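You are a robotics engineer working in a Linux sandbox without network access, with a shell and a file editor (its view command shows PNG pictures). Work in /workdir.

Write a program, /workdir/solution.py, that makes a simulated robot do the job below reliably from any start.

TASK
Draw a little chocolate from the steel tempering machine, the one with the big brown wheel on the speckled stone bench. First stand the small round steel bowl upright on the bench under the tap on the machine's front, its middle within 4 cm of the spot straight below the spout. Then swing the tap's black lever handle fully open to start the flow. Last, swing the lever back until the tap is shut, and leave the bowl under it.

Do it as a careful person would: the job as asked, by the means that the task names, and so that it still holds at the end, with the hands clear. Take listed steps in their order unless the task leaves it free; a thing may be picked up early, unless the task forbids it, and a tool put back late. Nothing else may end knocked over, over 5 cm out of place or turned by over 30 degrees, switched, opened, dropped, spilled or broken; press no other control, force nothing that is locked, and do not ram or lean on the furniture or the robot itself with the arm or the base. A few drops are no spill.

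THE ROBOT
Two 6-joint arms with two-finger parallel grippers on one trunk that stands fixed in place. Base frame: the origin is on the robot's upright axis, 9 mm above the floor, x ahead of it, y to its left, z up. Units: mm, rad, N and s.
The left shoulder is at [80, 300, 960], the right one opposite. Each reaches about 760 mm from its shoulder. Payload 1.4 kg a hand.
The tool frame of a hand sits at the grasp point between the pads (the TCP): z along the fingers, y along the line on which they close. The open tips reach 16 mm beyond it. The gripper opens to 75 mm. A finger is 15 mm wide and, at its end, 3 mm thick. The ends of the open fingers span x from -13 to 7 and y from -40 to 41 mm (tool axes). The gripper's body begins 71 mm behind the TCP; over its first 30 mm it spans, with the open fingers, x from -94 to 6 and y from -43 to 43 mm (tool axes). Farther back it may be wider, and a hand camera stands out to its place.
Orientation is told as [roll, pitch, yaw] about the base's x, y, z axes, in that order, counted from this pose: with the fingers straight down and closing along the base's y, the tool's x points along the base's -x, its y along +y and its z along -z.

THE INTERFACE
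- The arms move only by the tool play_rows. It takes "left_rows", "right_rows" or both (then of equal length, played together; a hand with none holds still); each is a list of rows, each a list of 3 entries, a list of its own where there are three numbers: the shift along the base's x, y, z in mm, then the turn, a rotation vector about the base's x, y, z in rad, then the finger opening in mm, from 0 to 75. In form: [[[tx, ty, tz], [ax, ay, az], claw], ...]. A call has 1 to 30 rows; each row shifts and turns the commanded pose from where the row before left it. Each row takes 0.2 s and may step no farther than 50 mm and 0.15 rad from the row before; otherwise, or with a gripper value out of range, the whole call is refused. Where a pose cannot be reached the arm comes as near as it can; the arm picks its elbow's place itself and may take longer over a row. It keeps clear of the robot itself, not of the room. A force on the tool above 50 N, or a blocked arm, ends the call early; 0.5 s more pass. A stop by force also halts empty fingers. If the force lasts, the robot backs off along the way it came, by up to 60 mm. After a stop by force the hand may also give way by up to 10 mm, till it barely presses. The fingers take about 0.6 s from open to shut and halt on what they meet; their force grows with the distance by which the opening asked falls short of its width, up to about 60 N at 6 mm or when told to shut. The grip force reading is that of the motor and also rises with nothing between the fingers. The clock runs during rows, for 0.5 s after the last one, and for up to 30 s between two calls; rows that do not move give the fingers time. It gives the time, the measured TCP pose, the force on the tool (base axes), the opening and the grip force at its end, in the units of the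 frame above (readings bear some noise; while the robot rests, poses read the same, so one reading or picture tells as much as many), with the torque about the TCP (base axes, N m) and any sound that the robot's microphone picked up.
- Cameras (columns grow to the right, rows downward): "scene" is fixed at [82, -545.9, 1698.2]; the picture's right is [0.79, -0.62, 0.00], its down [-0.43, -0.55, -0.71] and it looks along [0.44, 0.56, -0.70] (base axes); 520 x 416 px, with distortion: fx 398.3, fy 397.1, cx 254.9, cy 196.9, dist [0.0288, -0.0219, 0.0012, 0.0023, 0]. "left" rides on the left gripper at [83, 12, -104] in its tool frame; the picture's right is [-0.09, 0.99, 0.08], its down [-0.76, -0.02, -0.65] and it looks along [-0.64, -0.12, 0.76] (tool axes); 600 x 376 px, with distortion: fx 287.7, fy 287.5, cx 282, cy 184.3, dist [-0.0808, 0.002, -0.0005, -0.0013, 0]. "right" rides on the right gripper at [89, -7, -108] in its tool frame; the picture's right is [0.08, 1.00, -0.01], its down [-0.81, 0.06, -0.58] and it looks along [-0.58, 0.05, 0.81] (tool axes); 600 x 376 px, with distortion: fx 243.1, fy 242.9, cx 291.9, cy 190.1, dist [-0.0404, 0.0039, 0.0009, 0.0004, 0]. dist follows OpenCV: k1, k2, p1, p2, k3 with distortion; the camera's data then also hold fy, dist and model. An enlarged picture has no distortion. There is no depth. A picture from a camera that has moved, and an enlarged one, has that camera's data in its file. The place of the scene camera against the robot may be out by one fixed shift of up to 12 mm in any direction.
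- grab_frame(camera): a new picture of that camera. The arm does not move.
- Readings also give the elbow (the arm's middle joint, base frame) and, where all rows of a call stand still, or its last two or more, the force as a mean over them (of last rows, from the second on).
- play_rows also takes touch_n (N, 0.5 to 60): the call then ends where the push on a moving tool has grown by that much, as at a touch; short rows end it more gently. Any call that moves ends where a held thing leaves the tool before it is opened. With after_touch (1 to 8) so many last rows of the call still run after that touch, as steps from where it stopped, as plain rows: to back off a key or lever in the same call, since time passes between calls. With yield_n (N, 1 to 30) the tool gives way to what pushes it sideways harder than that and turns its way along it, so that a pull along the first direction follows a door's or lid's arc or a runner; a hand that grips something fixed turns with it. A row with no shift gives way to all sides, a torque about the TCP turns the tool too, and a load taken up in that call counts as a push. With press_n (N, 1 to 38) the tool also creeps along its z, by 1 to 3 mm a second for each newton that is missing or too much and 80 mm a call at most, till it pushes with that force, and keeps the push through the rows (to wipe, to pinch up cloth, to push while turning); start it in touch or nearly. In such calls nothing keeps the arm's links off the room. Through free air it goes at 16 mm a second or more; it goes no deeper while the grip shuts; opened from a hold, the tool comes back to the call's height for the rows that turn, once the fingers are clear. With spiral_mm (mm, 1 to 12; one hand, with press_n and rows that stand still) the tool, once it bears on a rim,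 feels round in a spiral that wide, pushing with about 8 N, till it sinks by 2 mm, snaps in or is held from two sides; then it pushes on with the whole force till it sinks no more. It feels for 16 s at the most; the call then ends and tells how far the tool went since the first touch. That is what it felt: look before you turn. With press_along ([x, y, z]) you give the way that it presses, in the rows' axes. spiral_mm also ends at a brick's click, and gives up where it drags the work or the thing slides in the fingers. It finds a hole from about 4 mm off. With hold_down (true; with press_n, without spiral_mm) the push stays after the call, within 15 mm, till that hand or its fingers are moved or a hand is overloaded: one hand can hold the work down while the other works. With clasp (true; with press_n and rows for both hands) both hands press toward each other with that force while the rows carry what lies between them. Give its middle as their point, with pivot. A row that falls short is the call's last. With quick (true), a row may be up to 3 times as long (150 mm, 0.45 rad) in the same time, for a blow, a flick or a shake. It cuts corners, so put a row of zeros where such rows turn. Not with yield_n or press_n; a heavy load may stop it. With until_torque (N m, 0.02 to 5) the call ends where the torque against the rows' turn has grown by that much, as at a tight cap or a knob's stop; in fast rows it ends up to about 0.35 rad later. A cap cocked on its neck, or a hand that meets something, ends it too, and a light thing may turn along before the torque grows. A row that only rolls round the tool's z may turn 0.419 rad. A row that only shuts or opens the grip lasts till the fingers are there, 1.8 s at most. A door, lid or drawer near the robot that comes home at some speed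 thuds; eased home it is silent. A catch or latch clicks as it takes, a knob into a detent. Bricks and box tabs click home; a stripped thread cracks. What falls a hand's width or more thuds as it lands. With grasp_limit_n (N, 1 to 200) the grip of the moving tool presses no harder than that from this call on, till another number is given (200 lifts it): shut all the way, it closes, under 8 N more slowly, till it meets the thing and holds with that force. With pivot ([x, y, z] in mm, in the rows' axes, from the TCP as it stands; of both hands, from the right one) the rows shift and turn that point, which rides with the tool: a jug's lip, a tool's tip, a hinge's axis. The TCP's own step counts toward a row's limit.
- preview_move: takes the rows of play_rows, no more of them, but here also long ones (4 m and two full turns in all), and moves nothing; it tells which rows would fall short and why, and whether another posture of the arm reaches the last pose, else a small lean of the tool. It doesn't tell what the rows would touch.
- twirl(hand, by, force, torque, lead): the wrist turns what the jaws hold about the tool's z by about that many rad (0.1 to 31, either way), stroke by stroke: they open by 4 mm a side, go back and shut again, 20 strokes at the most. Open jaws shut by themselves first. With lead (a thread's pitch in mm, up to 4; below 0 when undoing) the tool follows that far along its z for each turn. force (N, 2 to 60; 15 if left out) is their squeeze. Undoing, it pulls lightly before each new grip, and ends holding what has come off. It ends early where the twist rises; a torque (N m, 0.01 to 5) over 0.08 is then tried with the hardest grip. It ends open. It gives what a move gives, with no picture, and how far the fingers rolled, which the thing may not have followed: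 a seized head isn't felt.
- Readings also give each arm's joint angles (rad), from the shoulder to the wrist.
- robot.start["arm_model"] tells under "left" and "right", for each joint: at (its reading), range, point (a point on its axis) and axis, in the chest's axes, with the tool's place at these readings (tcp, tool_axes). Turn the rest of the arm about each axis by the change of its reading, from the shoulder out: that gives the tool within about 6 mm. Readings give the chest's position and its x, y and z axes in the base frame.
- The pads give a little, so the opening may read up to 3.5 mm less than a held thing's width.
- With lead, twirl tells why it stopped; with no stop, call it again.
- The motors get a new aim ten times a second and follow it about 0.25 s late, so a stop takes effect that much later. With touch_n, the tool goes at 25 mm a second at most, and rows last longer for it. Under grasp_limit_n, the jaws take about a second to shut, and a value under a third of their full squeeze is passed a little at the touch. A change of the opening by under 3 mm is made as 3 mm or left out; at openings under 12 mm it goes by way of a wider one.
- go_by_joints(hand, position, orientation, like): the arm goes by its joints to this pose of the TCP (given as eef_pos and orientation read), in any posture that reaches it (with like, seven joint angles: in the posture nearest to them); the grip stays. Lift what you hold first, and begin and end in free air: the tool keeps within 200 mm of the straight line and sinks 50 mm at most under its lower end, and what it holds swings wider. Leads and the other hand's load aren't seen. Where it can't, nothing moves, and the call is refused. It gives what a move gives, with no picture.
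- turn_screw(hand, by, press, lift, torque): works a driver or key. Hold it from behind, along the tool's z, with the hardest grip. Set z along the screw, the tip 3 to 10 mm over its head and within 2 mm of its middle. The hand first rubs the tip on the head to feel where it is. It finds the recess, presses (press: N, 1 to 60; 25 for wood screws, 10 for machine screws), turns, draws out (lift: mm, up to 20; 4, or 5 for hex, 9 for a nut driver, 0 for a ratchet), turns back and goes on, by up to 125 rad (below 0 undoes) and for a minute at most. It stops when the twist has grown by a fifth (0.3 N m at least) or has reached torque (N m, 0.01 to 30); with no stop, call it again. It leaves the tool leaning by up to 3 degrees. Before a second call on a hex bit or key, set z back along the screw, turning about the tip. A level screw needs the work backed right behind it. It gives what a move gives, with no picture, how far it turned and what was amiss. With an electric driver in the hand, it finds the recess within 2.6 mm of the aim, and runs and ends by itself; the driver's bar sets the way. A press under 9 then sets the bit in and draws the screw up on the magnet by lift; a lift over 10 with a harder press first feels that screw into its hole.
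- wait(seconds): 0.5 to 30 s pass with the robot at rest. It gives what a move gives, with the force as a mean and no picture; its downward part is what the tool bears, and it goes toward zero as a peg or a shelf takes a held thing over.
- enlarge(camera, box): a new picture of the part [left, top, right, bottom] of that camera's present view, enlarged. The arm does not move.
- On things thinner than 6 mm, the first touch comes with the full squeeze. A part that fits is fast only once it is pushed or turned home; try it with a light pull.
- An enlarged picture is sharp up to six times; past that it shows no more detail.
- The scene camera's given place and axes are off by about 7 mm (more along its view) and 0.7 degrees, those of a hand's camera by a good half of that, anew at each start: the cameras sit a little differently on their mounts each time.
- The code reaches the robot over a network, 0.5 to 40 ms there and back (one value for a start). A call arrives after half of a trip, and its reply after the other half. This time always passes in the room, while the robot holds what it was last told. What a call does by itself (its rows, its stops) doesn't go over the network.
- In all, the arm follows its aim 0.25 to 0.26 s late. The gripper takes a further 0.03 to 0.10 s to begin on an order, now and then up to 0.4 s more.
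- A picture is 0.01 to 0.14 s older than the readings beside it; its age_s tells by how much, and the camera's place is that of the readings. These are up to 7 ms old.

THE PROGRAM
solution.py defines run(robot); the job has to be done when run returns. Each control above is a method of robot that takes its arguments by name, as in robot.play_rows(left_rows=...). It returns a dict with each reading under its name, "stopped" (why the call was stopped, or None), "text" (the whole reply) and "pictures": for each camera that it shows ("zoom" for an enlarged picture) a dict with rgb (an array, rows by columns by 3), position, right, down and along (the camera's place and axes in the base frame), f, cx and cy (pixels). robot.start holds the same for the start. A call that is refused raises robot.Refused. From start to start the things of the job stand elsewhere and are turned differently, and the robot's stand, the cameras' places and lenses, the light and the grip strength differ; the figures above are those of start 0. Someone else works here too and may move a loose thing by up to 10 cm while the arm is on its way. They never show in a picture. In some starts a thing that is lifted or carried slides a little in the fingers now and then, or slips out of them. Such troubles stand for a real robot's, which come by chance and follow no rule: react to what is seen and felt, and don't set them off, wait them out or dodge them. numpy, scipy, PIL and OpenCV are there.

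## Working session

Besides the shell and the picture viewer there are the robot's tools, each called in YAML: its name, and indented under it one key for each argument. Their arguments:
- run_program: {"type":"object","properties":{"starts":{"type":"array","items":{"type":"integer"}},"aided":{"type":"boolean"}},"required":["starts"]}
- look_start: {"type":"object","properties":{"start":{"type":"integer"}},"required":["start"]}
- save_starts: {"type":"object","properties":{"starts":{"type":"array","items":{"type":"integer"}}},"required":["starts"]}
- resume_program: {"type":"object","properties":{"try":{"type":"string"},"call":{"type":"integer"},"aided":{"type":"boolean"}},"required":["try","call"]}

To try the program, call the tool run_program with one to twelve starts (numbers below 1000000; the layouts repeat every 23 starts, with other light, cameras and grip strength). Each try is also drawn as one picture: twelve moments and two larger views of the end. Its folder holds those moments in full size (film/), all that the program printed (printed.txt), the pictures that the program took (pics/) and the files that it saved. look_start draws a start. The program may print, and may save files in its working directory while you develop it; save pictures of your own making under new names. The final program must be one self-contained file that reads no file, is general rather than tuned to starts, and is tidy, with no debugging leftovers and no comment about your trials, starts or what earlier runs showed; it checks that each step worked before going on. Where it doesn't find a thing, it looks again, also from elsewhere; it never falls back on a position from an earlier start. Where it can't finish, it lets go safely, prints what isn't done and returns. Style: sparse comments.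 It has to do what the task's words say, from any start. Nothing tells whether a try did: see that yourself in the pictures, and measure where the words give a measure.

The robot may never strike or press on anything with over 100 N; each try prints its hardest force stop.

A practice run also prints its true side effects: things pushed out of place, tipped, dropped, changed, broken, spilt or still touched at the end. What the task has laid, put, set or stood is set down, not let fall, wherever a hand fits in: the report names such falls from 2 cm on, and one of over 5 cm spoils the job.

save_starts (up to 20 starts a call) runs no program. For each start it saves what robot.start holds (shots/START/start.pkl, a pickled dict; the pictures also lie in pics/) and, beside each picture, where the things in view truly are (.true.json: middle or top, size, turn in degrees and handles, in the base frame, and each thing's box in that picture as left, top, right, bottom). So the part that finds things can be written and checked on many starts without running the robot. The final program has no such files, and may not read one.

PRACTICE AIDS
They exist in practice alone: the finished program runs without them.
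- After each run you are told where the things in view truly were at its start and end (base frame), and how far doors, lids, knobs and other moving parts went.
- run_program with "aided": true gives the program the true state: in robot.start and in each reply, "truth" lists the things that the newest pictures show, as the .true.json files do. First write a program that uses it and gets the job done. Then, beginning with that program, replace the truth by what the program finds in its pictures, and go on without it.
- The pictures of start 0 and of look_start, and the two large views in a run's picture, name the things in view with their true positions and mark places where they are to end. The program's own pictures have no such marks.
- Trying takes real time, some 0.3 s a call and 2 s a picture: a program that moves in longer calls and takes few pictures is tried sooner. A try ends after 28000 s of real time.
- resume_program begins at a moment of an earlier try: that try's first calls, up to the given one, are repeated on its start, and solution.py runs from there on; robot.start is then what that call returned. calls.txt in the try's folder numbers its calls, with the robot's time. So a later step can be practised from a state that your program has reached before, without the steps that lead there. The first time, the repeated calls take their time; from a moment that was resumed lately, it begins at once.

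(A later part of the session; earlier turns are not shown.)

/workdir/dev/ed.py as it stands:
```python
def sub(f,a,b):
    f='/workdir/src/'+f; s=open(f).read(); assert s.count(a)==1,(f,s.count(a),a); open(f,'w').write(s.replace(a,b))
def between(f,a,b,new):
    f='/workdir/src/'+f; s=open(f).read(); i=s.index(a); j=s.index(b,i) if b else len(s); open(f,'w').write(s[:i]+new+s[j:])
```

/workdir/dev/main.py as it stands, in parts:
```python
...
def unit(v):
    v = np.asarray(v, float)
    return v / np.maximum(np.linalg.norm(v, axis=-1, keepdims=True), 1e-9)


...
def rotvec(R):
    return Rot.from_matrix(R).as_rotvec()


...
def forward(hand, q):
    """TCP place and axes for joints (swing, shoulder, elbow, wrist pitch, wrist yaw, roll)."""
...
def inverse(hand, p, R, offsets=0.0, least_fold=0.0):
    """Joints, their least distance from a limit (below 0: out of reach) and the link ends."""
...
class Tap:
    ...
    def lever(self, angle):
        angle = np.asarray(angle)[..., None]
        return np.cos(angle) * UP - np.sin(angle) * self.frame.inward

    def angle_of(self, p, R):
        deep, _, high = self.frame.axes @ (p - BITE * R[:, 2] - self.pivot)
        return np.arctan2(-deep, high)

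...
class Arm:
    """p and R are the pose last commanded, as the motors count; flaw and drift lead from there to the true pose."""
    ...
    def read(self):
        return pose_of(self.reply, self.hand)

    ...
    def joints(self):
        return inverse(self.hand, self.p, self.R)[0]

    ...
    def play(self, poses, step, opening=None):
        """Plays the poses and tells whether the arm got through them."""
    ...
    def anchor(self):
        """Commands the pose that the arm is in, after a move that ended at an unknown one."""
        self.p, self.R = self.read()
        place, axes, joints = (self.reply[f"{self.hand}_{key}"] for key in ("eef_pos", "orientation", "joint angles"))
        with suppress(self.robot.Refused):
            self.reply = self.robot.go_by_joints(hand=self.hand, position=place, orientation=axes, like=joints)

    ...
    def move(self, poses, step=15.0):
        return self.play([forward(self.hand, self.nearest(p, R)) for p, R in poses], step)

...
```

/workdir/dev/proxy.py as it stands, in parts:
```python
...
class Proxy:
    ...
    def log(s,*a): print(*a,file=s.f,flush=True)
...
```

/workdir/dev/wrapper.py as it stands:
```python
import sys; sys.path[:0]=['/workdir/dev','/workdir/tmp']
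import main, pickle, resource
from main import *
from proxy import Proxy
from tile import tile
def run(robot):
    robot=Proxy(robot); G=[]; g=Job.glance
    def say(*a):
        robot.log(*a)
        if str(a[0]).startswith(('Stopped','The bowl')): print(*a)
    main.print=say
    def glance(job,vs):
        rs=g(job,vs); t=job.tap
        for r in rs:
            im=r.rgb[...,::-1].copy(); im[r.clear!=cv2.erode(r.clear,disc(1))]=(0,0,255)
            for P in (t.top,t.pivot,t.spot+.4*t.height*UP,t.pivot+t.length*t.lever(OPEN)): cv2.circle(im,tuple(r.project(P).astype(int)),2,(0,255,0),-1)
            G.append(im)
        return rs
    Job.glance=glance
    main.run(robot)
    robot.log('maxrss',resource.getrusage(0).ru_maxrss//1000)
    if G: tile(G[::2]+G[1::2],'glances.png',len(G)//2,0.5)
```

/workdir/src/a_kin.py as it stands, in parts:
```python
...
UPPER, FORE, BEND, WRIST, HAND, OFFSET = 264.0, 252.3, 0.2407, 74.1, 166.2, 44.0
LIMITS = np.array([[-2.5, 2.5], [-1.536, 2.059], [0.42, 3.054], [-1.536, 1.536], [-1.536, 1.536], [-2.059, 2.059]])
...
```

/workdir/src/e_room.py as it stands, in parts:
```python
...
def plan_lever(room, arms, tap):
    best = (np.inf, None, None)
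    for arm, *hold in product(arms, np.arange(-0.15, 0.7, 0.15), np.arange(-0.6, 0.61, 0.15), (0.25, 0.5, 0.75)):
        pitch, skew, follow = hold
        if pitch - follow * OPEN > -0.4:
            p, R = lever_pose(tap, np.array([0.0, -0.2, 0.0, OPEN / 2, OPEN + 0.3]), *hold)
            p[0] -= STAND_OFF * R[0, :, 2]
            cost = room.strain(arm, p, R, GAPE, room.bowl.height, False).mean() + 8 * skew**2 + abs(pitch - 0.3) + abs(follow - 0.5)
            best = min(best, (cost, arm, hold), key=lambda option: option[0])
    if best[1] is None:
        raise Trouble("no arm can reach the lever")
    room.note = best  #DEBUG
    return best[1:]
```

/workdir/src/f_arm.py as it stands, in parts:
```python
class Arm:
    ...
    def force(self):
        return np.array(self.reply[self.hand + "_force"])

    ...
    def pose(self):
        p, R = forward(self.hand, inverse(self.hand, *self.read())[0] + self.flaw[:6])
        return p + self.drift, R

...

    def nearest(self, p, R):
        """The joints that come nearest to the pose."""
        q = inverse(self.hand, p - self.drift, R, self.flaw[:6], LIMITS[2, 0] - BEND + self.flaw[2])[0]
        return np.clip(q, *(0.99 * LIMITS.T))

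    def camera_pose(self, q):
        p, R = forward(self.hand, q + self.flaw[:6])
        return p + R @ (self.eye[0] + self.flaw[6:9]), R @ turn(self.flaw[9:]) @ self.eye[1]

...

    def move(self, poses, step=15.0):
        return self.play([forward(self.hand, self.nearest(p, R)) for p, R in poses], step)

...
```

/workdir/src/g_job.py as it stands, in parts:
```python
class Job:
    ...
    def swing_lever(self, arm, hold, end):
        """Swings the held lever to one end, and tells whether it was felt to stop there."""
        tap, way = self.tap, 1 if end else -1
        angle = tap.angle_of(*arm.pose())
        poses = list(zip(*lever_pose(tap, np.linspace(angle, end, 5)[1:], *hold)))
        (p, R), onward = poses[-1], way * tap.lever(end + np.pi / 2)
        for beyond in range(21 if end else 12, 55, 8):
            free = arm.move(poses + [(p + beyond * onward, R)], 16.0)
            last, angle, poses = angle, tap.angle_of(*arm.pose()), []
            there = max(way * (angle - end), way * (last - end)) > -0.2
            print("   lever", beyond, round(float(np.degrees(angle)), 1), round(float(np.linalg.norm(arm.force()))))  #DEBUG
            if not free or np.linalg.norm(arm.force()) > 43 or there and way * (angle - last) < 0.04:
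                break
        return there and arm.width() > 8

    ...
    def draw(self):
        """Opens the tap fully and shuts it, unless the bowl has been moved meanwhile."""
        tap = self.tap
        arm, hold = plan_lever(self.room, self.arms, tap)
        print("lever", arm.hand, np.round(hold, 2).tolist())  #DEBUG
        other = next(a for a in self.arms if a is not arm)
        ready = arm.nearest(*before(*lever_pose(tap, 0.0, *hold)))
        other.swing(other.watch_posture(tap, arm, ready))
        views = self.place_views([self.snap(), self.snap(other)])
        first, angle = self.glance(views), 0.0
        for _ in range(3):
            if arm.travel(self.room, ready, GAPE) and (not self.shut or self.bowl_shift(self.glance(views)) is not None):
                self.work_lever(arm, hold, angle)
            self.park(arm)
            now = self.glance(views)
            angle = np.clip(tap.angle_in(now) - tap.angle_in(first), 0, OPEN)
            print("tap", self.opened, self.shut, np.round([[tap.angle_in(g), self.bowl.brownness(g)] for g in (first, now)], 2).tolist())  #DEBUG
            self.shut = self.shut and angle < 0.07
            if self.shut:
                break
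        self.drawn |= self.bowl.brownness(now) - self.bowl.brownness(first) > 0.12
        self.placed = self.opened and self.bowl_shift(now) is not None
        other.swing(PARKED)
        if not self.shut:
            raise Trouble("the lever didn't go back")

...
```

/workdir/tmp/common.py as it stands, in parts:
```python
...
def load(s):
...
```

```bash
cd /workdir; cat > dev/sum.sh <<'E'
for d in runs/$1_start*; do echo "== $d $(grep -h maxrss $d/log.txt)"; awk '/^   lever/{printf "%s:%s(%s) ",$2,$3,$4; next} /^(bowl|close|tap|lever|REFUSED|Stopped)/{print substr($0,1,110)} /^plan/{print $1,$2,$3,$4,$5} /ANCHOR/{print "\n  " substr(prev,1,260) "\n  " $0} {prev=$0}' $d/log.txt | sed -E 's/([0-9]\.[0-9]{2})[0-9]+/\1/g'; done
E
bash dev/sum.sh 015; grep -E "work_lever" runs/015_start7/log.txt | cut -c1-150
```

```text
== runs/015_start13 maxrss 463
bowl [-98.7  69.6   0. ] 63.43 61.68
plan right [1682.95, 0.9, -1.0]
close 2 [ 0.  -0.1  0. ] [0.6, 0.66]
bowl [-13.9   5.9   0. ] 64.00 61.98
lever right [-0.15, 0.15, 0.25]
close 2 [-0.7  1.2  0. ] [0.58, 0.66]
21:52.4(37) 
  208 t172.6 right move<swing_lever<work_lever 1 [ 663.5  -21.1 1133.4] lag [14.8 -0.2 22.4] F [ 0.7 -1.3 -0.6] 16.0 54.9 stopped in row 1 (right hand): the force on the tool passed its limit at 50 N (the readings are from after the stop); the commanded pose is 
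  209 ANCHOR [663.5, -21.1, 1133.4] [663.9, -21.3, 1133.5] None
29:51.9(1) 12:-2.5(34) 20:-3.4(35) tap True True [[0.01, 0.34], [0.01, 0.86]]
close 2 [0.1 0.8 0. ] [0.57, 0.66]
== runs/015_start17 maxrss 462
bowl [-67.8 328.5   0. ] 57.38 61.50
plan left [4054.31, 0.55, -1.0]
close 2 [0.4 0.1 0. ] [0.48, 0.62]
bowl [-10.1   1.2   0. ] 57.92 60.19
lever left [0.3, 0.0, 0.5]
close 2 [ 0.3 -0.8  0. ] [0.46, 0.53]
21:48.2(16) 29:52.2(21) 37:52.5(31) 12:4.1(11) 20:-1.4(12) 28:-3.4(21) tap True True [[-0.06, 0.34], [-0.06, 0.78]]
close 2 [-0.3 -0.7  0. ] [0.52, 0.49]
== runs/015_start2 maxrss 458
bowl [-75.4 239.    0. ] 54.62 55.85
plan left [1689.49, 0.9, -1.0]
close 2 [-0.4 -0.7  0. ] [0.62, 0.59]
bowl [-2.1  9.   0. ] 55.13 55.49
lever right [0.15, 0.0, 0.25]
close 2 [ 0.1 -0.7  0. ] [0.48, 0.61]
21:55.6(25) 29:57.6(37) 12:-0.9(20) 20:4.2(26) tap True True [[0.09, 0.43], [0.09, 1.44]]
close 2 [0.3 0.1 0. ] [0.54, 0.67]
== runs/015_start27 maxrss 509
bowl [-87.9 302.    0. ] 64.36 69.33
plan left [2453.42, 0.75, -1.0]
close 2 [ 0.5 -0.3  0. ] [0.63, 0.61]
bowl [-136.2  101.3    0. ] 64.02 69.06
plan right [1380.52, 0.9, 1.0]
close 2 [0.1 0.8 0. ] [0.67, 0.61]
bowl [-8.3 -1.2  0. ] 64.29 68.86
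lever right [-0.15, 0.3, 0.25]
close 2 [-1.2  0.5  0. ] [0.65, 0.67]
21:51.6(38) 
  309 t256.7 right move<swing_lever<work_lever 1 [ 593.2  -48.1 1273.9] lag [15.4 -3.1 23.2] F [-0.1 -0.7  0.4] 16.7 56.6 stopped in row 1 (right hand): the force on the tool passed its limit at 61 N (the readings are from after the stop); the commanded pose is 
  310 ANCHOR [593.2, -48.1, 1273.9] [593.5, -48.4, 1273.9] None
29:50.9(1) 12:-1.8(16) 20:-2.2(13) tap True True [[-0.05, 0.32], [-0.05, 0.79]]
close 2 [-1.   0.3  0. ] [0.65, 0.67]
== runs/015_start7 maxrss 482
bowl [-72.8 298.5   0. ] 54.63 54.48
plan left [1701.47, 0.9, -1.0]
close 2 [-0.2 -0.3  0. ] [0.75, 0.62]
bowl [-97.2 386.1   0. ] 55.19 53.52
plan left [2105.76, 0.75, -1.0]
close 2 [ 1.  -0.3  0. ] [0.65, 0.62]
bowl [-14.2   1.7   0. ] 54.56 53.40
lever right [0.45, 0.0, 0.5]
close 2 [-0.9  1.3  0. ] [0.69, 0.65]
21:48.8(22) 29:52.5(28) 37:53.4(37) 12:13.5(23) 20:9.5(18) 28:3.9(11) 36:2.4(14) tap True True [[-0.0, 0.31], [0.03, 0.82]]
close 2 [-0.9  1.4  0. ] [0.69, 0.68]
== runs/015_start8 maxrss 489
bowl [-70.  317.2   0. ] 54.72 57.53
plan left [4401.96, 0.75, -1.0]
close 2 [-0.4 -1.4  0. ] [0.59, 0.59]
bowl [-105.3   47.3    0. ] 54.66 57.17
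plan right [1463.01, 0.9, 1.0]
close 2 [0.5 1.5 0. ] [0.54, 0.59]
bowl [-8.1  0.8  0. ] 55.14 57.24
lever right [0.15, 0.0, 0.25]
close 2 [-0.1  1.2  0. ] [0.47, 0.57]
21:47.5(27) 29:53.1(30) 
  315 t266.7 right move<swing_lever<work_lever 1 [ 660.6  -87.3 1101.7] lag [20.2  1.1 27.2] F [ 1.7  0.3 -0.2] 14.4 56.6 stopped in row 1 (right hand): the force on the tool passed its limit at 50 N (the readings are from after the stop); the commanded pose is 
  316 ANCHOR [660.6, -87.3, 1101.7] [661.0, -87.9, 1101.7] None
37:53.6(1) 12:16.7(25) 20:4.7(9) 28:0.1(8) 36:-2.0(11) tap True True [[0.05, 0.17], [0.05, 0.54]]
close 2 [-0.2  0.9  0. ] [0.59, 0.64]
307 t254.7 right move<settle<work_lever 1 [ 591.6  -35.3 1046.5] lag [-1.1 -2.1 10.7] F [0.1 0.1 2.2] 49.7 0.1 
308 t255.4 right move<settle<work_lever 1 [ 592.7  -32.6 1035. ] lag [-1.1 -1.6  9.9] F [-3.5 -2.2  0.5] 49.7 0.0 
309 t257.1 right move<settle<work_lever 6 [ 658.6  -24.2 1010.4] lag [-1.4  2.   7. ] F [-6.7 -4.3 -1.1] 49.7 0.0 
310 t257.8 right move<settle<work_lever 1 [ 659.5  -25.4 1006.5] lag [-1.9  2.8 10.1] F [1.6 1.3 2.2] 49.7 0.0 
311 t258.5 right move<settle<work_lever 1 [ 660.   -25.9 1003.4] lag [-1.9  3.1 10.1] F [5.3 3.7 3. ] 49.7 0.0 
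312 t260.1 right fingers<work_lever<draw 3 [ 660.6  -27.3 1002.9] lag [-1.3  1.7  9.6] F [-0.5  0.5  1.9] 13.6 53.9 
313 t261.8 right move<swing_lever<work_lever 6 [624.5 -27.  992.5] lag [11.   3.4 19.5] F [20.5  8.9  0.1] 14.0 54.1 
314 t262.5 right move<swing_lever<work_lever 1 [622.2 -27.3 990.3] lag [13.9  3.6 23.4] F [25.4 11.1 -0.1] 14.0 54.1 
315 t263.2 right move<swing_lever<work_lever 1 [621.4 -27.1 990. ] lag [18.2  4.3 29.2] F [33.9 14.2  0.2] 14.0 53.9 
316 t265.1 right move<swing_lever<work_lever 7 [ 649.2  -28.9 1001.1] lag [-22.7  -3.9  -2.4] F [-20.8  -9.3  -0.7] 14.0 54.1 
317 t265.8 right move<swing_lever<work_lever 1 [ 652.2  -28.6 1001.7] lag [-27.7  -4.4  -1.8] F [-16.7  -7.4   1.4] 14.0 54.4 
318 t266.5 right move<swing_lever<work_lever 1 [ 656.5  -28.3 1002.2] lag [-30.2  -4.3  -0.8] F [-8.9 -3.8  4.8] 14.0 53.5 
319 t267.2 right move<swing_lever<work_lever 1 [ 657.7  -28.4 1002.1] lag [-31.3  -2.3   1.6] F [-12.6  -3.5   6.1] 14.0 54.3 
320 t268.1 right ease<work_lever<draw 2 [ 657.3  -28.3 1002.8] lag [-10.1  -0.9   1.4] F [-2.9  0.3  3.1] 14.0 54.1 
321 t269.4 right fingers<work_lever<draw 3 [ 662.9  -25.1 1009.3] lag [-4.5  2.3  7.9] F [-1.1 -0.6  2. ] 50.0 0.0 
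322 t270.8 right move<work_lever<draw 4 [ 600.5  -32.  1045.7] lag [ 2.   0.  -1.4] F [7.1 4.6 2.5] 50.0 0.1 
```

```bash
cd /workdir; grep "stopped in row" runs/015_start8/log.txt | cut -c130-; cat > solution.py <<'E'
import sys; sys.path[:0]=['/workdir/dev','/workdir/tmp']
import main, pickle, re
from main import *
from proxy import Proxy
def run(robot):
    robot=Proxy(robot); log=robot.log
    a=Arm.__new__(Arm); a.robot=robot; a.hand='right'; a.reply=robot.start; a.opening=0; a.flaw=np.zeros(12); a.drift=np.zeros(3)
    a.anchor(); p0,R0=a.read(); D=[]
    def rec(tag):
        r=a.reply; q=inverse('right',*a.read())[0]
        D.append((a.joints(),q,r['right_force'],r['right_ft_torque']))
        log(tag,np.round(a.joints()-q,3).tolist(),r['right_ft_torque'],r['right_joint angles'])
    n=unit([1,.1,0])
    for d in (6,12,18,24,30,36,18,0):
        a.move([(p0+d*n,R0)]); rec(d)
    q0=inverse('right',p0,R0)[0]
    for j in range(6):
        for s in (1,-1):
            dq=np.zeros(6); dq[j]=s*(.03,.04,.04,.08,.08,.1)[j]
            a.play([forward('right',q0+dq)],20); rec((j,s))
    a.play([(p0,R0)],20)
    pickle.dump(D,open('K.pkl','wb'))
E
```

```text
n row 1 (right hand): the force on the tool passed its limit at 50 N (the readings are from after the stop); the commanded pose is now the measured one stops so far: 1, the hardest at 50 N stopped in row 1 (right hand): the force on the tool passed its limit at 50 N (the readings are from after the stop); the commanded pose is now the measured one
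```

resume_program:
  try: "015_start7"
  call: 312
  aided: true

```text
start 7: the program ran to its end; ended at 278 s after 22 calls; force stops 0; side effects: melter tap is still touched; picture: runs/016_start7/film.png
truly, at the start (base frame, mm): 
truly, at the end (base frame, mm): 
truly, parts that move: chocolate tempering machine tap turns from 0 (shut) to 50 (open) degrees: 0 at the start, 0 to 0 on the way, 0 at the end; chocolate tempering machine heat dial turns from 0 (shut) to 120 (open) degrees: 60 at the start, 60 to 60 on the way, 60 at the end; chocolate tempering machine wheel switch turns from 0 (shut) to 90 (open) degrees: -0 at the start, -0 to -0 on the way, -0 at the end; chocolate bench first drawer slides from 0 (shut) to 324 (open) mm: 0 at the start, 0 to 0 on the way, 0 at the end
```

```bash
cd /workdir; cut -c1-170 runs/016_*/log.txt
```

```text
1 ANCHOR [660.3, -27.3, 1003.1] [660.2, -26.6, 1003.4] None
2 t261.5 right move<run<<module> 1 [ 660.6  -27.1 1003. ] lag [-5.6 -1.1 -0.4] F [-9.4 -5.7 -2.9] 13.6 53.7 
6 [-0.003, 0.022, -0.031, -0.005, 0.002, -0.004] [0.2, -0.12, 0.07] [0.503, 0.874, 0.0, 0.846, 0.346, 1.915, 0.148]
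3 t262.2 right move<run<<module> 1 [ 660.8  -27.3 1002.8] lag [-11.3  -1.9  -0.6] F [-10.2  -4.3   0. ] 13.6 53.9 
12 [-0.006, 0.027, -0.021, -0.05, 0.006, -0.014] [0.37, -0.13, 0.16] [0.501, 0.906, 0.0, 0.771, 0.415, 1.913, 0.154]
4 t262.9 right move<run<<module> 1 [ 660.9  -27.6 1002.6] lag [-17.2  -2.8  -0.8] F [-18.1  -9.1  -0.8] 13.6 53.1 
18 [-0.009, 0.038, -0.024, -0.083, 0.006, -0.019] [0.48, -0.15, 0.16] [0.501, 0.944, 0.0, 0.684, 0.49, 1.913, 0.159]
5 t263.6 right move<run<<module> 1 [ 661.   -27.7 1002.3] lag [-23.1  -3.5  -1.1] F [-18.1  -7.5   0.3] 14.0 54.0 
24 [-0.012, 0.043, -0.015, -0.125, 0.009, -0.025] [0.6, -0.28, 0.13] [0.499, 0.997, 0.0, 0.567, 0.583, 1.913, 0.162]
6 t264.3 right move<run<<module> 1 [ 661.1  -27.8 1001.4] lag [-28.2  -3.8  -1.7] F [-21.4  -7.1   2.1] 14.0 53.4 
30 [-0.016, 0.046, -0.01, -0.157, 0.014, -0.03] [0.71, -0.57, -0.09] [0.499, 1.066, 0.0, 0.415, 0.686, 1.911, 0.164]
7 t265.0 right move<run<<module> 1 [ 661.1  -27.9 1001.9] lag [-29.9  -2.3   0.7] F [-9.3 -1.7  6.4] 13.6 53.6 
36 [-0.02, 0.048, -0.004, -0.165, 0.017, -0.032] [0.62, -0.21, -0.06] [0.499, 1.07, 0.0, 0.407, 0.691, 1.911, 0.164]
8 t265.8 right move<run<<module> 1 [ 661.4  -27.6 1004.2] lag [-16.7  -2.8   0.8] F [-1.5  2.3  6.6] 14.0 54.0 
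18 [-0.01, 0.026, 0.006, -0.103, 0.01, -0.013] [0.15, 0.16, 0.03] [0.501, 0.958, 0.0, 0.649, 0.515, 1.916, 0.154]
9 t266.7 right move<run<<module> 2 [ 658.5  -27.7 1003.5] lag [-1.7 -1.1  0.1] F [7.5 5.7 4.8] 14.0 53.7 
0 [-0.004, -0.007, 0.023, -0.032, 0.014, 0.009] [-0.23, 0.23, -0.14] [0.508, 0.864, 0.0, 0.864, 0.339, 1.93, 0.136]
10 t267.4 right run<<module><_run_code 1 [ 656.4  -23.5 1002.9] lag [  4.7 -14.8  -0.5] F [-8.9 -9.4 -4. ] 14.0 53.7 
(0, 1) [0.019, -0.004, 0.014, -0.024, 0.015, 0.01] [0.25, -0.09, 0.32] [0.515, 0.862, 0.0, 0.869, 0.333, 1.932, 0.136]
11 t268.3 right run<<module><_run_code 2 [ 659.1  -29.1 1003.3] lag [-9.  15.6 -0.1] F [5.5 8.2 3.7] 14.0 54.7 
(0, -1) [-0.032, -0.003, 0.011, -0.02, 0.014, 0.011] [-0.64, 0.14, -0.55] [0.506, 0.86, 0.0, 0.876, 0.328, 1.932, 0.134]
12 t269.2 right run<<module><_run_code 2 [ 658.5  -27.7 1002.2] lag [-2.8 -1.7 24.3] F [-4.2 -1.2  4.3] 14.0 54.0 
(1, 1) [-0.004, 0.036, 0.012, -0.021, 0.014, 0.01] [-0.02, 0.14, 0.01] [0.508, 0.862, 0.0, 0.874, 0.328, 1.932, 0.136]
13 t270.3 right run<<module><_run_code 3 [ 657.8  -28.1 1004.7] lag [ -0.4  -0.4 -24.2] F [11.9  8.3  1.7] 14.0 53.8 
(1, -1) [-0.004, -0.031, -0.008, -0.005, 0.016, 0.011] [-0.48, 0.07, -0.42] [0.508, 0.852, 0.0, 0.888, 0.316, 1.932, 0.134]
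14 t271.4 right run<<module><_run_code 3 [ 657.9  -27.6 1002.4] lag [ 2.5  1.7 16.4] F [0.9 1.4 3.5] 14.0 53.7 
(2, 1) [-0.005, 0.011, 0.016, 0.012, 0.015, 0.014] [-0.08, 0.1, -0.05] [0.51, 0.848, 0.0, 0.909, 0.297, 1.934, 0.133]
15 t272.3 right run<<module><_run_code 2 [ 658.7  -27.6 1003.8] lag [ -5.7  -3.3 -17.2] F [-2.3 -1.  -3.9] 14.0 54.2 
(2, -1) [-0.003, -0.006, -0.019, -0.029, 0.012, 0.008] [-0.11, -0.12, -0.06] [0.508, 0.864, 0.0, 0.864, 0.337, 1.929, 0.138]
16 t273.2 right run<<module><_run_code 2 [ 658.1  -27.9 1003.3] lag [ 8.6  4.6 14.3] F [10.   6.9  3.1] 14.0 54.1 
(3, 1) [-0.003, -0.004, 0.018, 0.049, 0.011, 0.01] [-0.16, 0.07, -0.1] [0.506, 0.862, 0.0, 0.869, 0.337, 1.929, 0.136]
17 t274.2 right run<<module><_run_code 2 [ 659.   -27.5 1003.7] lag [-10.9  -6.3 -15. ] F [0.  1.  2.8] 14.0 53.8 
(3, -1) [-0.004, 0.001, 0.001, -0.086, 0.014, 0.01] [0.0, 0.36, 0.14] [0.508, 0.857, 0.0, 0.885, 0.314, 1.93, 0.136]
18 t275.1 right run<<module><_run_code 2 [ 658.4  -26.6 1003.1] lag [  1.7 -12.7   1.3] F [-1.1  1.7  0.9] 14.0 53.8 
(4, 1) [-0.002, 0.002, 0.001, -0.011, 0.081, 0.011] [-0.36, 0.08, -0.65] [0.506, 0.855, 0.0, 0.887, 0.316, 1.916, 0.134]
19 t276.0 right run<<module><_run_code 2 [ 658.5  -28.2 1003.6] lag [-4.2 11.3 -1.9] F [7.  3.2 4.4] 14.0 54.0 
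(4, -1) [-0.004, 0.005, -0.007, -0.003, -0.064, 0.011] [0.19, 0.21, 0.68] [0.508, 0.853, 0.0, 0.894, 0.309, 1.934, 0.134]
20 t276.7 right run<<module><_run_code 1 [ 658.5  -27.2 1003.2] lag [-1.2 -5.  -0.3] F [-4.6 -2.6  0. ] 13.6 54.5 
(5, 1) [-0.002, 0.005, -0.007, -0.003, 0.009, 0.091] [-0.72, -0.04, 0.6] [0.506, 0.853, 0.0, 0.89, 0.312, 1.925, 0.155]
21 t277.6 right run<<module><_run_code 2 [ 658.7  -27.7 1003. ] lag [-2.2  3.2 -0.7] F [-11.9  -5.6  -3.4] 13.6 53.9 
(5, -1) [-0.002, 0.002, -0.0, -0.009, 0.005, -0.082] [0.45, 0.07, -0.67] [0.506, 0.857, 0.0, 0.885, 0.318, 1.922, 0.127]
22 t278.3 right run<<module><_run_code 1 [ 658.7  -27.7 1003.6] lag [-1.5 -1.1  0.2] F [4.2 2.6 2.1] 13.6 53.5 
```

```bash
cd /workdir/tmp; cat > w14.py <<'E'
from reg2 import *
D=pickle.load(open('/workdir/runs/016_start7/K.pkl','rb'))
T=[];E=[]
for qc,q,F,M in D:
    p,R=forward('right',q); P,Rs=forward('right',q+1e-5*np.eye(6))
    Jv=(P-p)/1e-5/1000; Jw=rotvec(Rs@R.T)/1e-5
    T.append(-(Jv@F+Jw@M)); E.append(qc-q)
T=np.array(T);E=np.array(E); K=(T*E).sum(0)/(E*E).sum(0); print(K,(T-K*E).std(0)); np.set_printoptions(precision=2); print(np.c_[T,K*E][:8])
E
python w14.py
```

```text
[96.1 57.6 74.  10.1  6.3  8.9] [0.7 1.6 1.8 1.6 0.4 0.1]
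[[ 0.79 -1.18 -2.45 -1.97  0.37  0.06 -0.26  1.25 -2.27 -0.05  0.01 -0.04]
 [-0.36  0.76 -1.03 -1.4   0.03 -0.11 -0.6   1.56 -1.53 -0.51  0.04 -0.12]
 [ 0.38  0.71 -2.26 -2.99  0.4  -0.03 -0.86  2.19 -1.78 -0.85  0.04 -0.17]
 [-0.55  1.55 -1.32 -2.6   0.15 -0.19 -1.18  2.45 -1.13 -1.27  0.06 -0.22]
 [-1.47  3.1  -0.25 -2.51  0.19 -0.4  -1.56  2.67 -0.77 -1.59  0.09 -0.26]
 [-1.45  4.94  2.31  0.06 -0.13 -0.5  -1.92  2.77 -0.29 -1.68  0.11 -0.28]
 [-1.82  4.15  2.7   1.06 -0.39 -0.22 -0.94  1.5   0.42 -1.05  0.06 -0.11]
 [-1.23  2.33  2.96  1.95 -0.36 -0.08 -0.35 -0.41  1.74 -0.33  0.09  0.08]]
```

```bash
cd /workdir; PYTHONPATH=dev python - <<'E'
from ed import *
sub('a_kin.py','FLAW = ','STIFFNESS = np.repeat([80e3, 10e3], 3)  # N mm a radian\nFLAW = ')
A='f_arm.py'
between(A,'    def nearest(','    def camera_pose','''    def nearest(self, p, R, push=(0, 0, 0)):
        """The joints that come nearest to the pose and there, being soft, bear with the given force."""
        q = inverse(self.hand, p - self.drift, R, self.flaw[:6], LIMITS[2, 0] + 0.03 - BEND + self.flaw[2])[0]
        levers = (forward(self.hand, q + 1e-4 * np.eye(6))[0] - forward(self.hand, q)[0]) / 1e-4
        return np.clip(q + levers @ push / STIFFNESS, *(0.99 * LIMITS.T))

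''')
sub(A,'''    def move(self, poses, step=15.0):
        return self.play([forward(self.hand, self.nearest(p, R)) for p, R in poses], step)''','''    def move(self, poses, step=15.0, push=(0, 0, 0)):
        return self.play([forward(self.hand, self.nearest(p, R, push)) for p, R in poses], step)''')
J='g_job.py'
between(J,'        (p, R), onward = poses[-1]','        return there and','''        (p, R), onward = poses[-1], way * tap.lever((end + np.pi) / 2)
        for push in range(8, 40, 4):
            free = arm.move(poses + [(p + 0.5 * push * onward, R)], 16.0, push * onward)
            last, angle, poses = angle, tap.angle_of(*arm.pose()), []
            there = max(way * (angle - end), way * (last - end)) > -0.2
            print("   lever", push, round(float(np.degrees(angle)), 1), round(float(np.linalg.norm(arm.force()))))  #DEBUG
            if not free or np.linalg.norm(arm.force()) > 42 or there and push > 12 and way * (angle - last) < 0.022:
                break
''')
sub(J,'angle < 0.07','angle < 0.03')
R='e_room.py'
sub(R,'room.bowl.height, False).mean() + 8 * skew**2 + abs(pitch - 0.3) + abs(follow - 0.5)','room.bowl.height - 25, False).mean() + 8 * skew**2 + 2 * abs(pitch) + abs(follow - 0.4)')
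sub(R,'(0.25, 0.5, 0.75)):\n        pitch','(0.2, 0.4, 0.6)):\n        pitch')
E
python dev/build.py; cp dev/wrapper.py solution.py
```

```text
(no output)
```

run_program:
  starts: [7,13,14,15,19,10]
  aided: true

```text
start 7: the program ran to its end; ended at 202 s after 225 calls; force stops 0; side effects: none; picture: runs/017_start7/film.png
truly, at the start (base frame, mm): 
truly, at the end (base frame, mm): ganache bowl middle [623.0, -17.0, 815.0], turned 84.0 degrees; spot under the chocolate tap top [639.0, -25.0, 789.0], turned -84.0 degrees; chocolate tempering machine tap middle [648.0, -24.0, 993.0], turned to -0.0 degrees (shut 0.0, open 50.0)
truly, parts that move: chocolate tempering machine tap turns from 0 (shut) to 50 (open) degrees: 0 at the start, 0 to 0 on the way, -0 at the end; ice cream churn stop button slides from 0 (shut) to 4 (open) mm: -0 at the start, -0 to -0 on the way, -0 at the end; chocolate tempering machine heat dial turns from 0 (shut) to 120 (open) degrees: 60 at the start, 60 to 60 on the way, 60 at the end; chocolate tempering machine wheel switch turns from 0 (shut) to 90 (open) degrees: -0 at the start, -0 to -0 on the way, -0 at the end; chocolate bench first drawer slides from 0 (shut) to 324 (open) mm: 0 at the start, 0 to 0 on the way, 0 at the end
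The bowl stands under the tap with chocolate in it, and the tap is shut.

start 13: the program ran to its end; ended at 196 s after 220 calls; force stops 0; side effects: none; picture: runs/017_start13/film.png
truly, at the start (base frame, mm): ganache bowl middle [594.0, 47.0, 927.0], turned 83.0 degrees; spot under the chocolate tap top [687.0, -26.0, 897.0], turned -93.0 degrees; chocolate tempering machine tap middle [698.0, -26.0, 1131.0], turned to 0.0 degrees (shut 0.0, open 50.0); extract bottle middle [541.0, -176.0, 953.0], turned -146.0 degrees; filled chocolate mould middle [605.0, -502.0, 907.0], turned 55.0 degrees; chocolate bench second drawer middle [670.0, -366.0, 771.0], slid to 0.0 (shut 0.0, open 372.0); drink bottle middle [703.0, 206.0, 990.0], turned -155.0 degrees; jam jar middle [736.0, -272.0, 942.0], turned -33.0 degrees; chocolate bench first drawer middle [693.0, 157.0, 771.0], slid to 0.0 (shut 0.0, open 372.0); chocolate tempering machine heat dial middle [762.0, 235.0, 987.0], turned to 60.0 degrees (shut 0.0, open 120.0); chocolate tempering machine wheel switch middle [758.0, 146.0, 987.0], turned to -0.0 degrees (shut 0.0, open 90.0); vibrating table speed dial middle [671.0, -628.0, 945.0], turned to -0.0 degrees (shut 0.0, open 120.0); couverture block middle [840.0, -345.0, 910.0], turned 53.0 degrees
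truly, at the end (base frame, mm): ganache bowl middle [677.0, -19.0, 927.0], turned 83.0 degrees; spot under the chocolate tap top [687.0, -26.0, 897.0], turned -93.0 degrees; chocolate tempering machine tap middle [698.0, -26.0, 1131.0], turned to 0.1 degrees (shut 0.0, open 50.0); extract bottle middle [541.0, -176.0, 953.0], turned -146.0 degrees
truly, parts that move: chocolate tempering machine tap turns from 0 (shut) to 50 (open) degrees: 0 at the start, 0 to 50 on the way, 0.1 at the end; chocolate bench second drawer slides from 0 (shut) to 372 (open) mm: 0 at the start, 0 to 0 on the way, 0 at the end; chocolate bench first drawer slides from 0 (shut) to 372 (open) mm: 0 at the start, 0 to 0 on the way, 0 at the end; chocolate tempering machine heat dial turns from 0 (shut) to 120 (open) degrees: 60 at the start, 60 to 60 on the way, 60 at the end; chocolate tempering machine wheel switch turns from 0 (shut) to 90 (open) degrees: -0 at the start, -0 to -0 on the way, -0 at the end; vibrating table speed dial turns from 0 (shut) to 120 (open) degrees: -0 at the start, -0 to -0 on the way, -0 at the end; chocolate tempering machine wheel turns from 0 (shut) to 360 (open) degrees: -0 at the start, -0 to -0 on the way, -0 at the end
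The bowl stands under the tap with chocolate in it, and the tap is shut.

start 14: the program ran to its end; ended at 208 s after 224 calls; force stops 0; side effects: none; picture: runs/017_start14/film.png
truly, at the start (base frame, mm): ganache bowl middle [610.0, 33.0, 842.0], turned 80.0 degrees; spot under the chocolate tap top [663.0, -102.0, 815.0], turned -95.0 degrees; chocolate tempering machine tap middle [673.0, -103.0, 1028.0], turned to 0.0 degrees (shut 0.0, open 50.0); extract bottle middle [539.0, -238.0, 862.0], turned -33.0 degrees; filled chocolate mould middle [582.0, -466.0, 824.0], turned 30.0 degrees; extract bottle middle [669.0, -300.0, 862.0], turned -17.0 degrees; chocolate bench second drawer middle [636.0, -411.0, 701.0], slid to 0.0 (shut 0.0, open 338.0); couverture block middle [761.0, -347.0, 827.0], turned 86.0 degrees; chocolate tempering machine heat dial middle [740.0, 133.0, 897.0], turned to 60.0 degrees (shut 0.0, open 120.0); chocolate bench first drawer middle [674.0, 63.0, 701.0], slid to 0.0 (shut 0.0, open 338.0); chocolate tempering machine wheel switch middle [733.0, 51.0, 897.0], turned to -0.0 degrees (shut 0.0, open 90.0); vibrating table speed dial middle [628.0, -649.0, 858.0], turned to -0.0 degrees (shut 0.0, open 120.0)
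truly, at the end (base frame, mm): ganache bowl middle [649.0, -103.0, 842.0], turned 77.0 degrees; spot under the chocolate tap top [663.0, -102.0, 815.0], turned -95.0 degrees; chocolate tempering machine tap middle [673.0, -103.0, 1028.0], turned to -0.0 degrees (shut 0.0, open 50.0)
truly, parts that move: chocolate tempering machine tap turns from 0 (shut) to 50 (open) degrees: 0 at the start, 0 to 50 on the way, -0 at the end; chocolate bench second drawer slides from 0 (shut) to 338 (open) mm: 0 at the start, 0 to 0 on the way, 0 at the end; chocolate tempering machine heat dial turns from 0 (shut) to 120 (open) degrees: 60 at the start, 60 to 60 on the way, 60 at the end; chocolate bench first drawer slides from 0 (shut) to 338 (open) mm: 0 at the start, 0 to 0 on the way, 0 at the end; chocolate tempering machine wheel switch turns from 0 (shut) to 90 (open) degrees: -0 at the start, -0 to -0 on the way, -0 at the end; vibrating table speed dial turns from 0 (shut) to 120 (open) degrees: -0 at the start, -0 to -0 on the way, -0 at the end; ice cream churn start button slides from 0 (shut) to 4 (open) mm: -0 at the start, -0 to -0 on the way, -0 at the end; chocolate tempering machine wheel turns from 0 (shut) to 360 (open) degrees: -0 at the start, -0 to -0 on the way, -0 at the end
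The bowl stands under the tap with chocolate in it, and the tap is shut.

start 15: the program ran to its end; ended at 287 s after 325 calls; force stops 0; side effects: none; picture: runs/017_start15/film.png
truly, at the start (base frame, mm): ganache bowl middle [658.0, 118.0, 934.0], turned 97.0 degrees; spot under the chocolate tap top [703.0, -88.0, 904.0], turned -89.0 degrees; chocolate tempering machine tap middle [713.0, -88.0, 1137.0], turned to 0.0 degrees (shut 0.0, open 50.0); drink bottle middle [611.0, -300.0, 997.0], turned -42.0 degrees; filled chocolate mould middle [685.0, -376.0, 914.0], turned 46.0 degrees; chocolate bench second drawer middle [706.0, -391.0, 780.0], slid to 0.0 (shut 0.0, open 330.0); chocolate bench first drawer middle [698.0, 73.0, 780.0], slid to 0.0 (shut 0.0, open 330.0); chocolate tempering machine heat dial middle [756.0, 147.0, 994.0], turned to 60.0 degrees (shut 0.0, open 120.0); chocolate tempering machine wheel switch middle [757.0, 67.0, 994.0], turned to 0.0 degrees (shut 0.0, open 90.0)
truly, at the end (base frame, mm): ganache bowl middle [687.0, -93.0, 934.0], turned 72.0 degrees; spot under the chocolate tap top [703.0, -88.0, 904.0], turned -89.0 degrees; chocolate tempering machine tap middle [713.0, -88.0, 1137.0], turned to -0.0 degrees (shut 0.0, open 50.0); drink bottle middle [611.0, -300.0, 997.0], turned -42.0 degrees
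truly, parts that move: chocolate tempering machine tap turns from 0 (shut) to 50 (open) degrees: 0 at the start, 0 to 50 on the way, -0 at the end; chocolate bench second drawer slides from 0 (shut) to 330 (open) mm: 0 at the start, 0 to 0 on the way, 0 at the end; chocolate bench first drawer slides from 0 (shut) to 330 (open) mm: 0 at the start, 0 to 0 on the way, 0 at the end; chocolate tempering machine heat dial turns from 0 (shut) to 120 (open) degrees: 60 at the start, 60 to 60 on the way, 60 at the end; chocolate tempering machine wheel switch turns from 0 (shut) to 90 (open) degrees: 0 at the start, 0 to 0 on the way, 0 at the end; ice cream churn door turns from 0 (shut) to 110 (open) degrees: 0 at the start, 0 to 0 on the way, 0 at the end; ice cream churn stop button slides from 0 (shut) to 4 (open) mm: -0 at the start, -0 to -0 on the way, -0 at the end; ice cream churn start button slides from 0 (shut) to 4 (open) mm: -0 at the start, -0 to -0 on the way, -0 at the end
The bowl stands under the tap with chocolate in it, and the tap is shut.

start 19: the program ran to its end; ended at 284 s after 322 calls; force stops 0; side effects: none; picture: runs/017_start19/film.png
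truly, at the start (base frame, mm): ganache bowl middle [581.0, 303.0, 911.0], turned 109.0 degrees; spot under the chocolate tap top [690.0, -14.0, 882.0], turned -85.0 degrees; chocolate tempering machine tap middle [699.0, -13.0, 1109.0], turned to 0.0 degrees (shut 0.0, open 50.0); filled chocolate mould middle [666.0, -183.0, 891.0], turned 77.0 degrees; chocolate bench first drawer middle [672.0, 148.0, 760.0], slid to 0.0 (shut 0.0, open 333.0); chocolate tempering machine heat dial middle [724.0, 226.0, 969.0], turned to 60.0 degrees (shut 0.0, open 120.0); chocolate bench second drawer middle [717.0, -318.0, 760.0], slid to 0.0 (shut 0.0, open 333.0); spice jar middle [738.0, 397.0, 930.0], turned 26.0 degrees; chocolate tempering machine wheel switch middle [731.0, 146.0, 969.0], turned to -0.0 degrees (shut 0.0, open 90.0); vibrating table speed dial middle [750.0, -550.0, 928.0], turned to 0.0 degrees (shut 0.0, open 120.0)
truly, at the end (base frame, mm): ganache bowl middle [683.0, -19.0, 911.0], turned 92.0 degrees; spot under the chocolate tap top [690.0, -14.0, 882.0], turned -85.0 degrees; chocolate tempering machine tap middle [699.0, -13.0, 1109.0], turned to -0.0 degrees (shut 0.0, open 50.0)
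truly, parts that move: chocolate tempering machine tap turns from 0 (shut) to 50 (open) degrees: 0 at the start, 0 to 50 on the way, -0 at the end; chocolate bench first drawer slides from 0 (shut) to 333 (open) mm: 0 at the start, 0 to 0 on the way, 0 at the end; chocolate tempering machine heat dial turns from 0 (shut) to 120 (open) degrees: 60 at the start, 60 to 60 on the way, 60 at the end; chocolate bench second drawer slides from 0 (shut) to 333 (open) mm: 0 at the start, 0 to 0 on the way, 0 at the end; chocolate tempering machine wheel switch turns from 0 (shut) to 90 (open) degrees: -0 at the start, -0 to -0 on the way, -0 at the end; vibrating table speed dial turns from 0 (shut) to 120 (open) degrees: 0 at the start, 0 to 0 on the way, 0 at the end; ice cream churn stop button slides from 0 (shut) to 4 (open) mm: -0 at the start, -0 to -0 on the way, -0 at the end; ice cream churn start button slides from 0 (shut) to 4 (open) mm: -0 at the start, -0 to -0 on the way, -0 at the end
The bowl stands under the tap with chocolate in it, and the tap is shut.

start 10: the program ran to its end; ended at 203 s after 221 calls; force stops 0; side effects: none; picture: runs/017_start10/film.png
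truly, at the start (base frame, mm): ganache bowl middle [565.0, 278.0, 930.0], turned 108.0 degrees; spot under the chocolate tap top [651.0, -48.0, 900.0], turned -89.0 degrees; chocolate tempering machine tap middle [661.0, -48.0, 1132.0], turned to 0.0 degrees (shut 0.0, open 50.0); filled chocolate mould middle [614.0, -226.0, 910.0], turned 56.0 degrees; chocolate bench second drawer middle [654.0, -354.0, 776.0], slid to 0.0 (shut 0.0, open 334.0); chocolate bench first drawer middle [646.0, 115.0, 776.0], slid to 0.0 (shut 0.0, open 334.0); chocolate tempering machine heat dial middle [704.0, 190.0, 989.0], turned to 60.0 degrees (shut 0.0, open 120.0); chocolate tempering machine wheel switch middle [705.0, 109.0, 989.0], turned to 0.0 degrees (shut 0.0, open 90.0); vibrating table speed dial middle [669.0, -588.0, 947.0], turned to 0.0 degrees (shut 0.0, open 120.0); nougat box middle [792.0, 334.0, 979.0], turned 116.0 degrees; couverture block middle [807.0, -244.0, 914.0], turned 119.0 degrees
truly, at the end (base frame, mm): ganache bowl middle [651.0, -37.0, 930.0], turned 91.0 degrees; spot under the chocolate tap top [651.0, -48.0, 900.0], turned -89.0 degrees; chocolate tempering machine tap middle [661.0, -48.0, 1132.0], turned to -0.0 degrees (shut 0.0, open 50.0)
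truly, parts that move: chocolate tempering machine tap turns from 0 (shut) to 50 (open) degrees: 0 at the start, 0 to 50 on the way, -0 at the end; chocolate bench second drawer slides from 0 (shut) to 334 (open) mm: 0 at the start, 0 to 0 on the way, 0 at the end; chocolate bench first drawer slides from 0 (shut) to 334 (open) mm: 0 at the start, 0 to 0 on the way, 0 at the end; chocolate tempering machine heat dial turns from 0 (shut) to 120 (open) degrees: 60 at the start, 60 to 60 on the way, 60 at the end; chocolate tempering machine wheel switch turns from 0 (shut) to 90 (open) degrees: 0 at the start, 0 to 0 on the way, 0 at the end; vibrating table speed dial turns from 0 (shut) to 120 (open) degrees: 0 at the start, 0 to 0 on the way, 0 at the end; ice cream churn stop button slides from 0 (shut) to 4 (open) mm: -0 at the start, -0 to -0 on the way, -0 at the end; chocolate tempering machine wheel turns from 0 (shut) to 360 (open) degrees: -0 at the start, -0 to -0 on the way, -0 at the end
The bowl stands under the tap with chocolate in it, and the tap is shut.
```

```bash
cd /workdir; bash dev/sum.sh 017
```

```text
== runs/017_start10 maxrss 461
bowl [-80.7 328.8   0. ] 56.31 60.51
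plan left [1970.94, 0.9, -1.0]
close 2 [-0.2 -0.6  0. ] [0.53, 0.61]
bowl [ 0.2 12.2  0. ] 56.54 61.09
lever right [0.0, 0.0, 0.4]
close 2 [ 0.1 -0.2  0. ] [0.54, 0.65]
8:51.9(9) 12:54.5(13) 16:55.1(22) 8:-0.8(18) 12:-1.7(29) 16:-2.1(30) tap True True [[0.0, 0.27], [0.01, 0.59]]
close 2 [-0.6 -0.5  0. ] [0.59, 0.68]
== runs/017_start13 maxrss 469
bowl [-98.7  69.8   0. ] 63.13 61.88
plan right [1701.92, 0.9, -1.0]
close 2 [-0.5  0.   0. ] [0.62, 0.66]
bowl [-11.9   6.4   0. ] 63.82 61.75
lever right [-0.15, 0.15, 0.2]
close 2 [-0.8  1.3  0. ] [0.59, 0.67]
8:52.5(11) 12:56.0(13) 16:56.8(27) 8:-3.6(26) 12:-4.5(30) 16:-5.3(31) tap True True [[0.02, 0.34], [0.02, 0.86]]
close 2 [-0.5  1.7  0. ] [0.58, 0.66]
== runs/017_start14 maxrss 471
bowl [-64.5 129.3   0. ] 56.84 55.03
plan right [1541.5, 0.9, 1.0]
close 2 [-0.8 -0.6  0. ] [0.51, 0.57]
bowl [-15.3  -2.2   0. ] 56.81 55.28
lever right [0.0, 0.0, 0.2]
close 2 [-0.4  1.8  0. ] [0.46, 0.62]
8:48.6(17) 12:53.4(20) 16:59.1(22) 20:63.7(27) 24:65.0(32) 28:66.1(40) 8:0.8(18) 12:-3.5(19) 16:-4.3(29) tap True True [[-0.01, 0.36], [-0.01, 0.96]]
close 2 [-0.9  0.   0. ] [0.64, 0.65]
== runs/017_start15 maxrss 500
bowl [-42.1 209.1   0. ] 56.12 60.85
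plan left [2453.97, 0.9, -1.0]
close 2 [ 0.4 -2.1  0. ] [0.35, 0.64]
bowl [-42.6  87.4   0. ] 56.44 61.63
plan right [1542.18, 0.9, 1.0]
close 2 [-0.5  0.   0. ] [0.6, 0.57]
bowl [-16.6  -4.3   0. ] 56.60 61.59
lever right [-0.15, 0.0, 0.2]
close 2 [-1.7  0.6  0. ] [0.6, 0.64]
8:50.1(16) 12:52.8(20) 16:53.1(30) 8:-0.0(17) 12:-2.0(20) 16:-3.3(34) tap True True [[0.08, 0.3], [0.08, 0.75]]
close 2 [-2.1  1.   0. ] [0.64, 0.66]
== runs/017_start19 maxrss 505
bowl [-80.3 326.7   0. ] 56.00 59.85
plan left [2821.16, 0.55, -1.0]
close 2 [ 0.4 -0.7  0. ] [0.67, 0.62]
bowl [-65.8 118.7   0. ] 56.20 59.25
plan right [1835.09, 0.9, 1.0]
close 2 [-0. -0.  0.] [0.6, 0.61]
bowl [-8.6 -4.8  0. ] 56.47 59.40
lever right [-0.15, 0.0, 0.2]
close 2 [0.4 0.2 0. ] [0.45, 0.62]
8:50.2(14) 12:55.0(16) 16:55.6(25) 8:-1.1(15) 12:-3.0(30) 16:-3.5(26) tap True True [[0.06, 0.37], [0.06, 1.16]]
close 2 [-0.  -0.1  0. ] [0.57, 0.65]
== runs/017_start7 maxrss 465
bowl [-72.6 298.4   0. ] 54.76 54.24
plan left [1705.24, 0.9, -1.0]
close 2 [-0.2 -0.6  0. ] [0.75, 0.6]
bowl [-15.5   9.8   0. ] 54.73 53.27
lever left [0.0, 0.0, 0.2]
close 2 [-0.7 -0.8  0. ] [0.68, 0.49]
8:53.2(12) 12:59.0(14) 16:59.7(21) 8:2.2(16) 12:-4.1(14) 16:-5.5(27) 20:-7.1(36) 24:-8.2(39) 
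  219 t190.4 left fingers<work_lever<draw 3 [668.5 -19.9 987.6] lag [-19.3 -24.4  -7.6] F [-2.2  0.8 -1. ] 50.0 0.1  left hand out of reach, approached as far as the arm can: row 1 (row 1: the arm can't take that pose from this posture; short by 0.0 mm and 0.05
  220 ANCHOR [668.5, -19.9, 987.6] [668.1, -20.9, 987.7] None
tap True True [[0.01, 0.32], [0.01, 0.75]]
close 2 [-0.9 -0.8  0. ] [0.67, 0.56]
```

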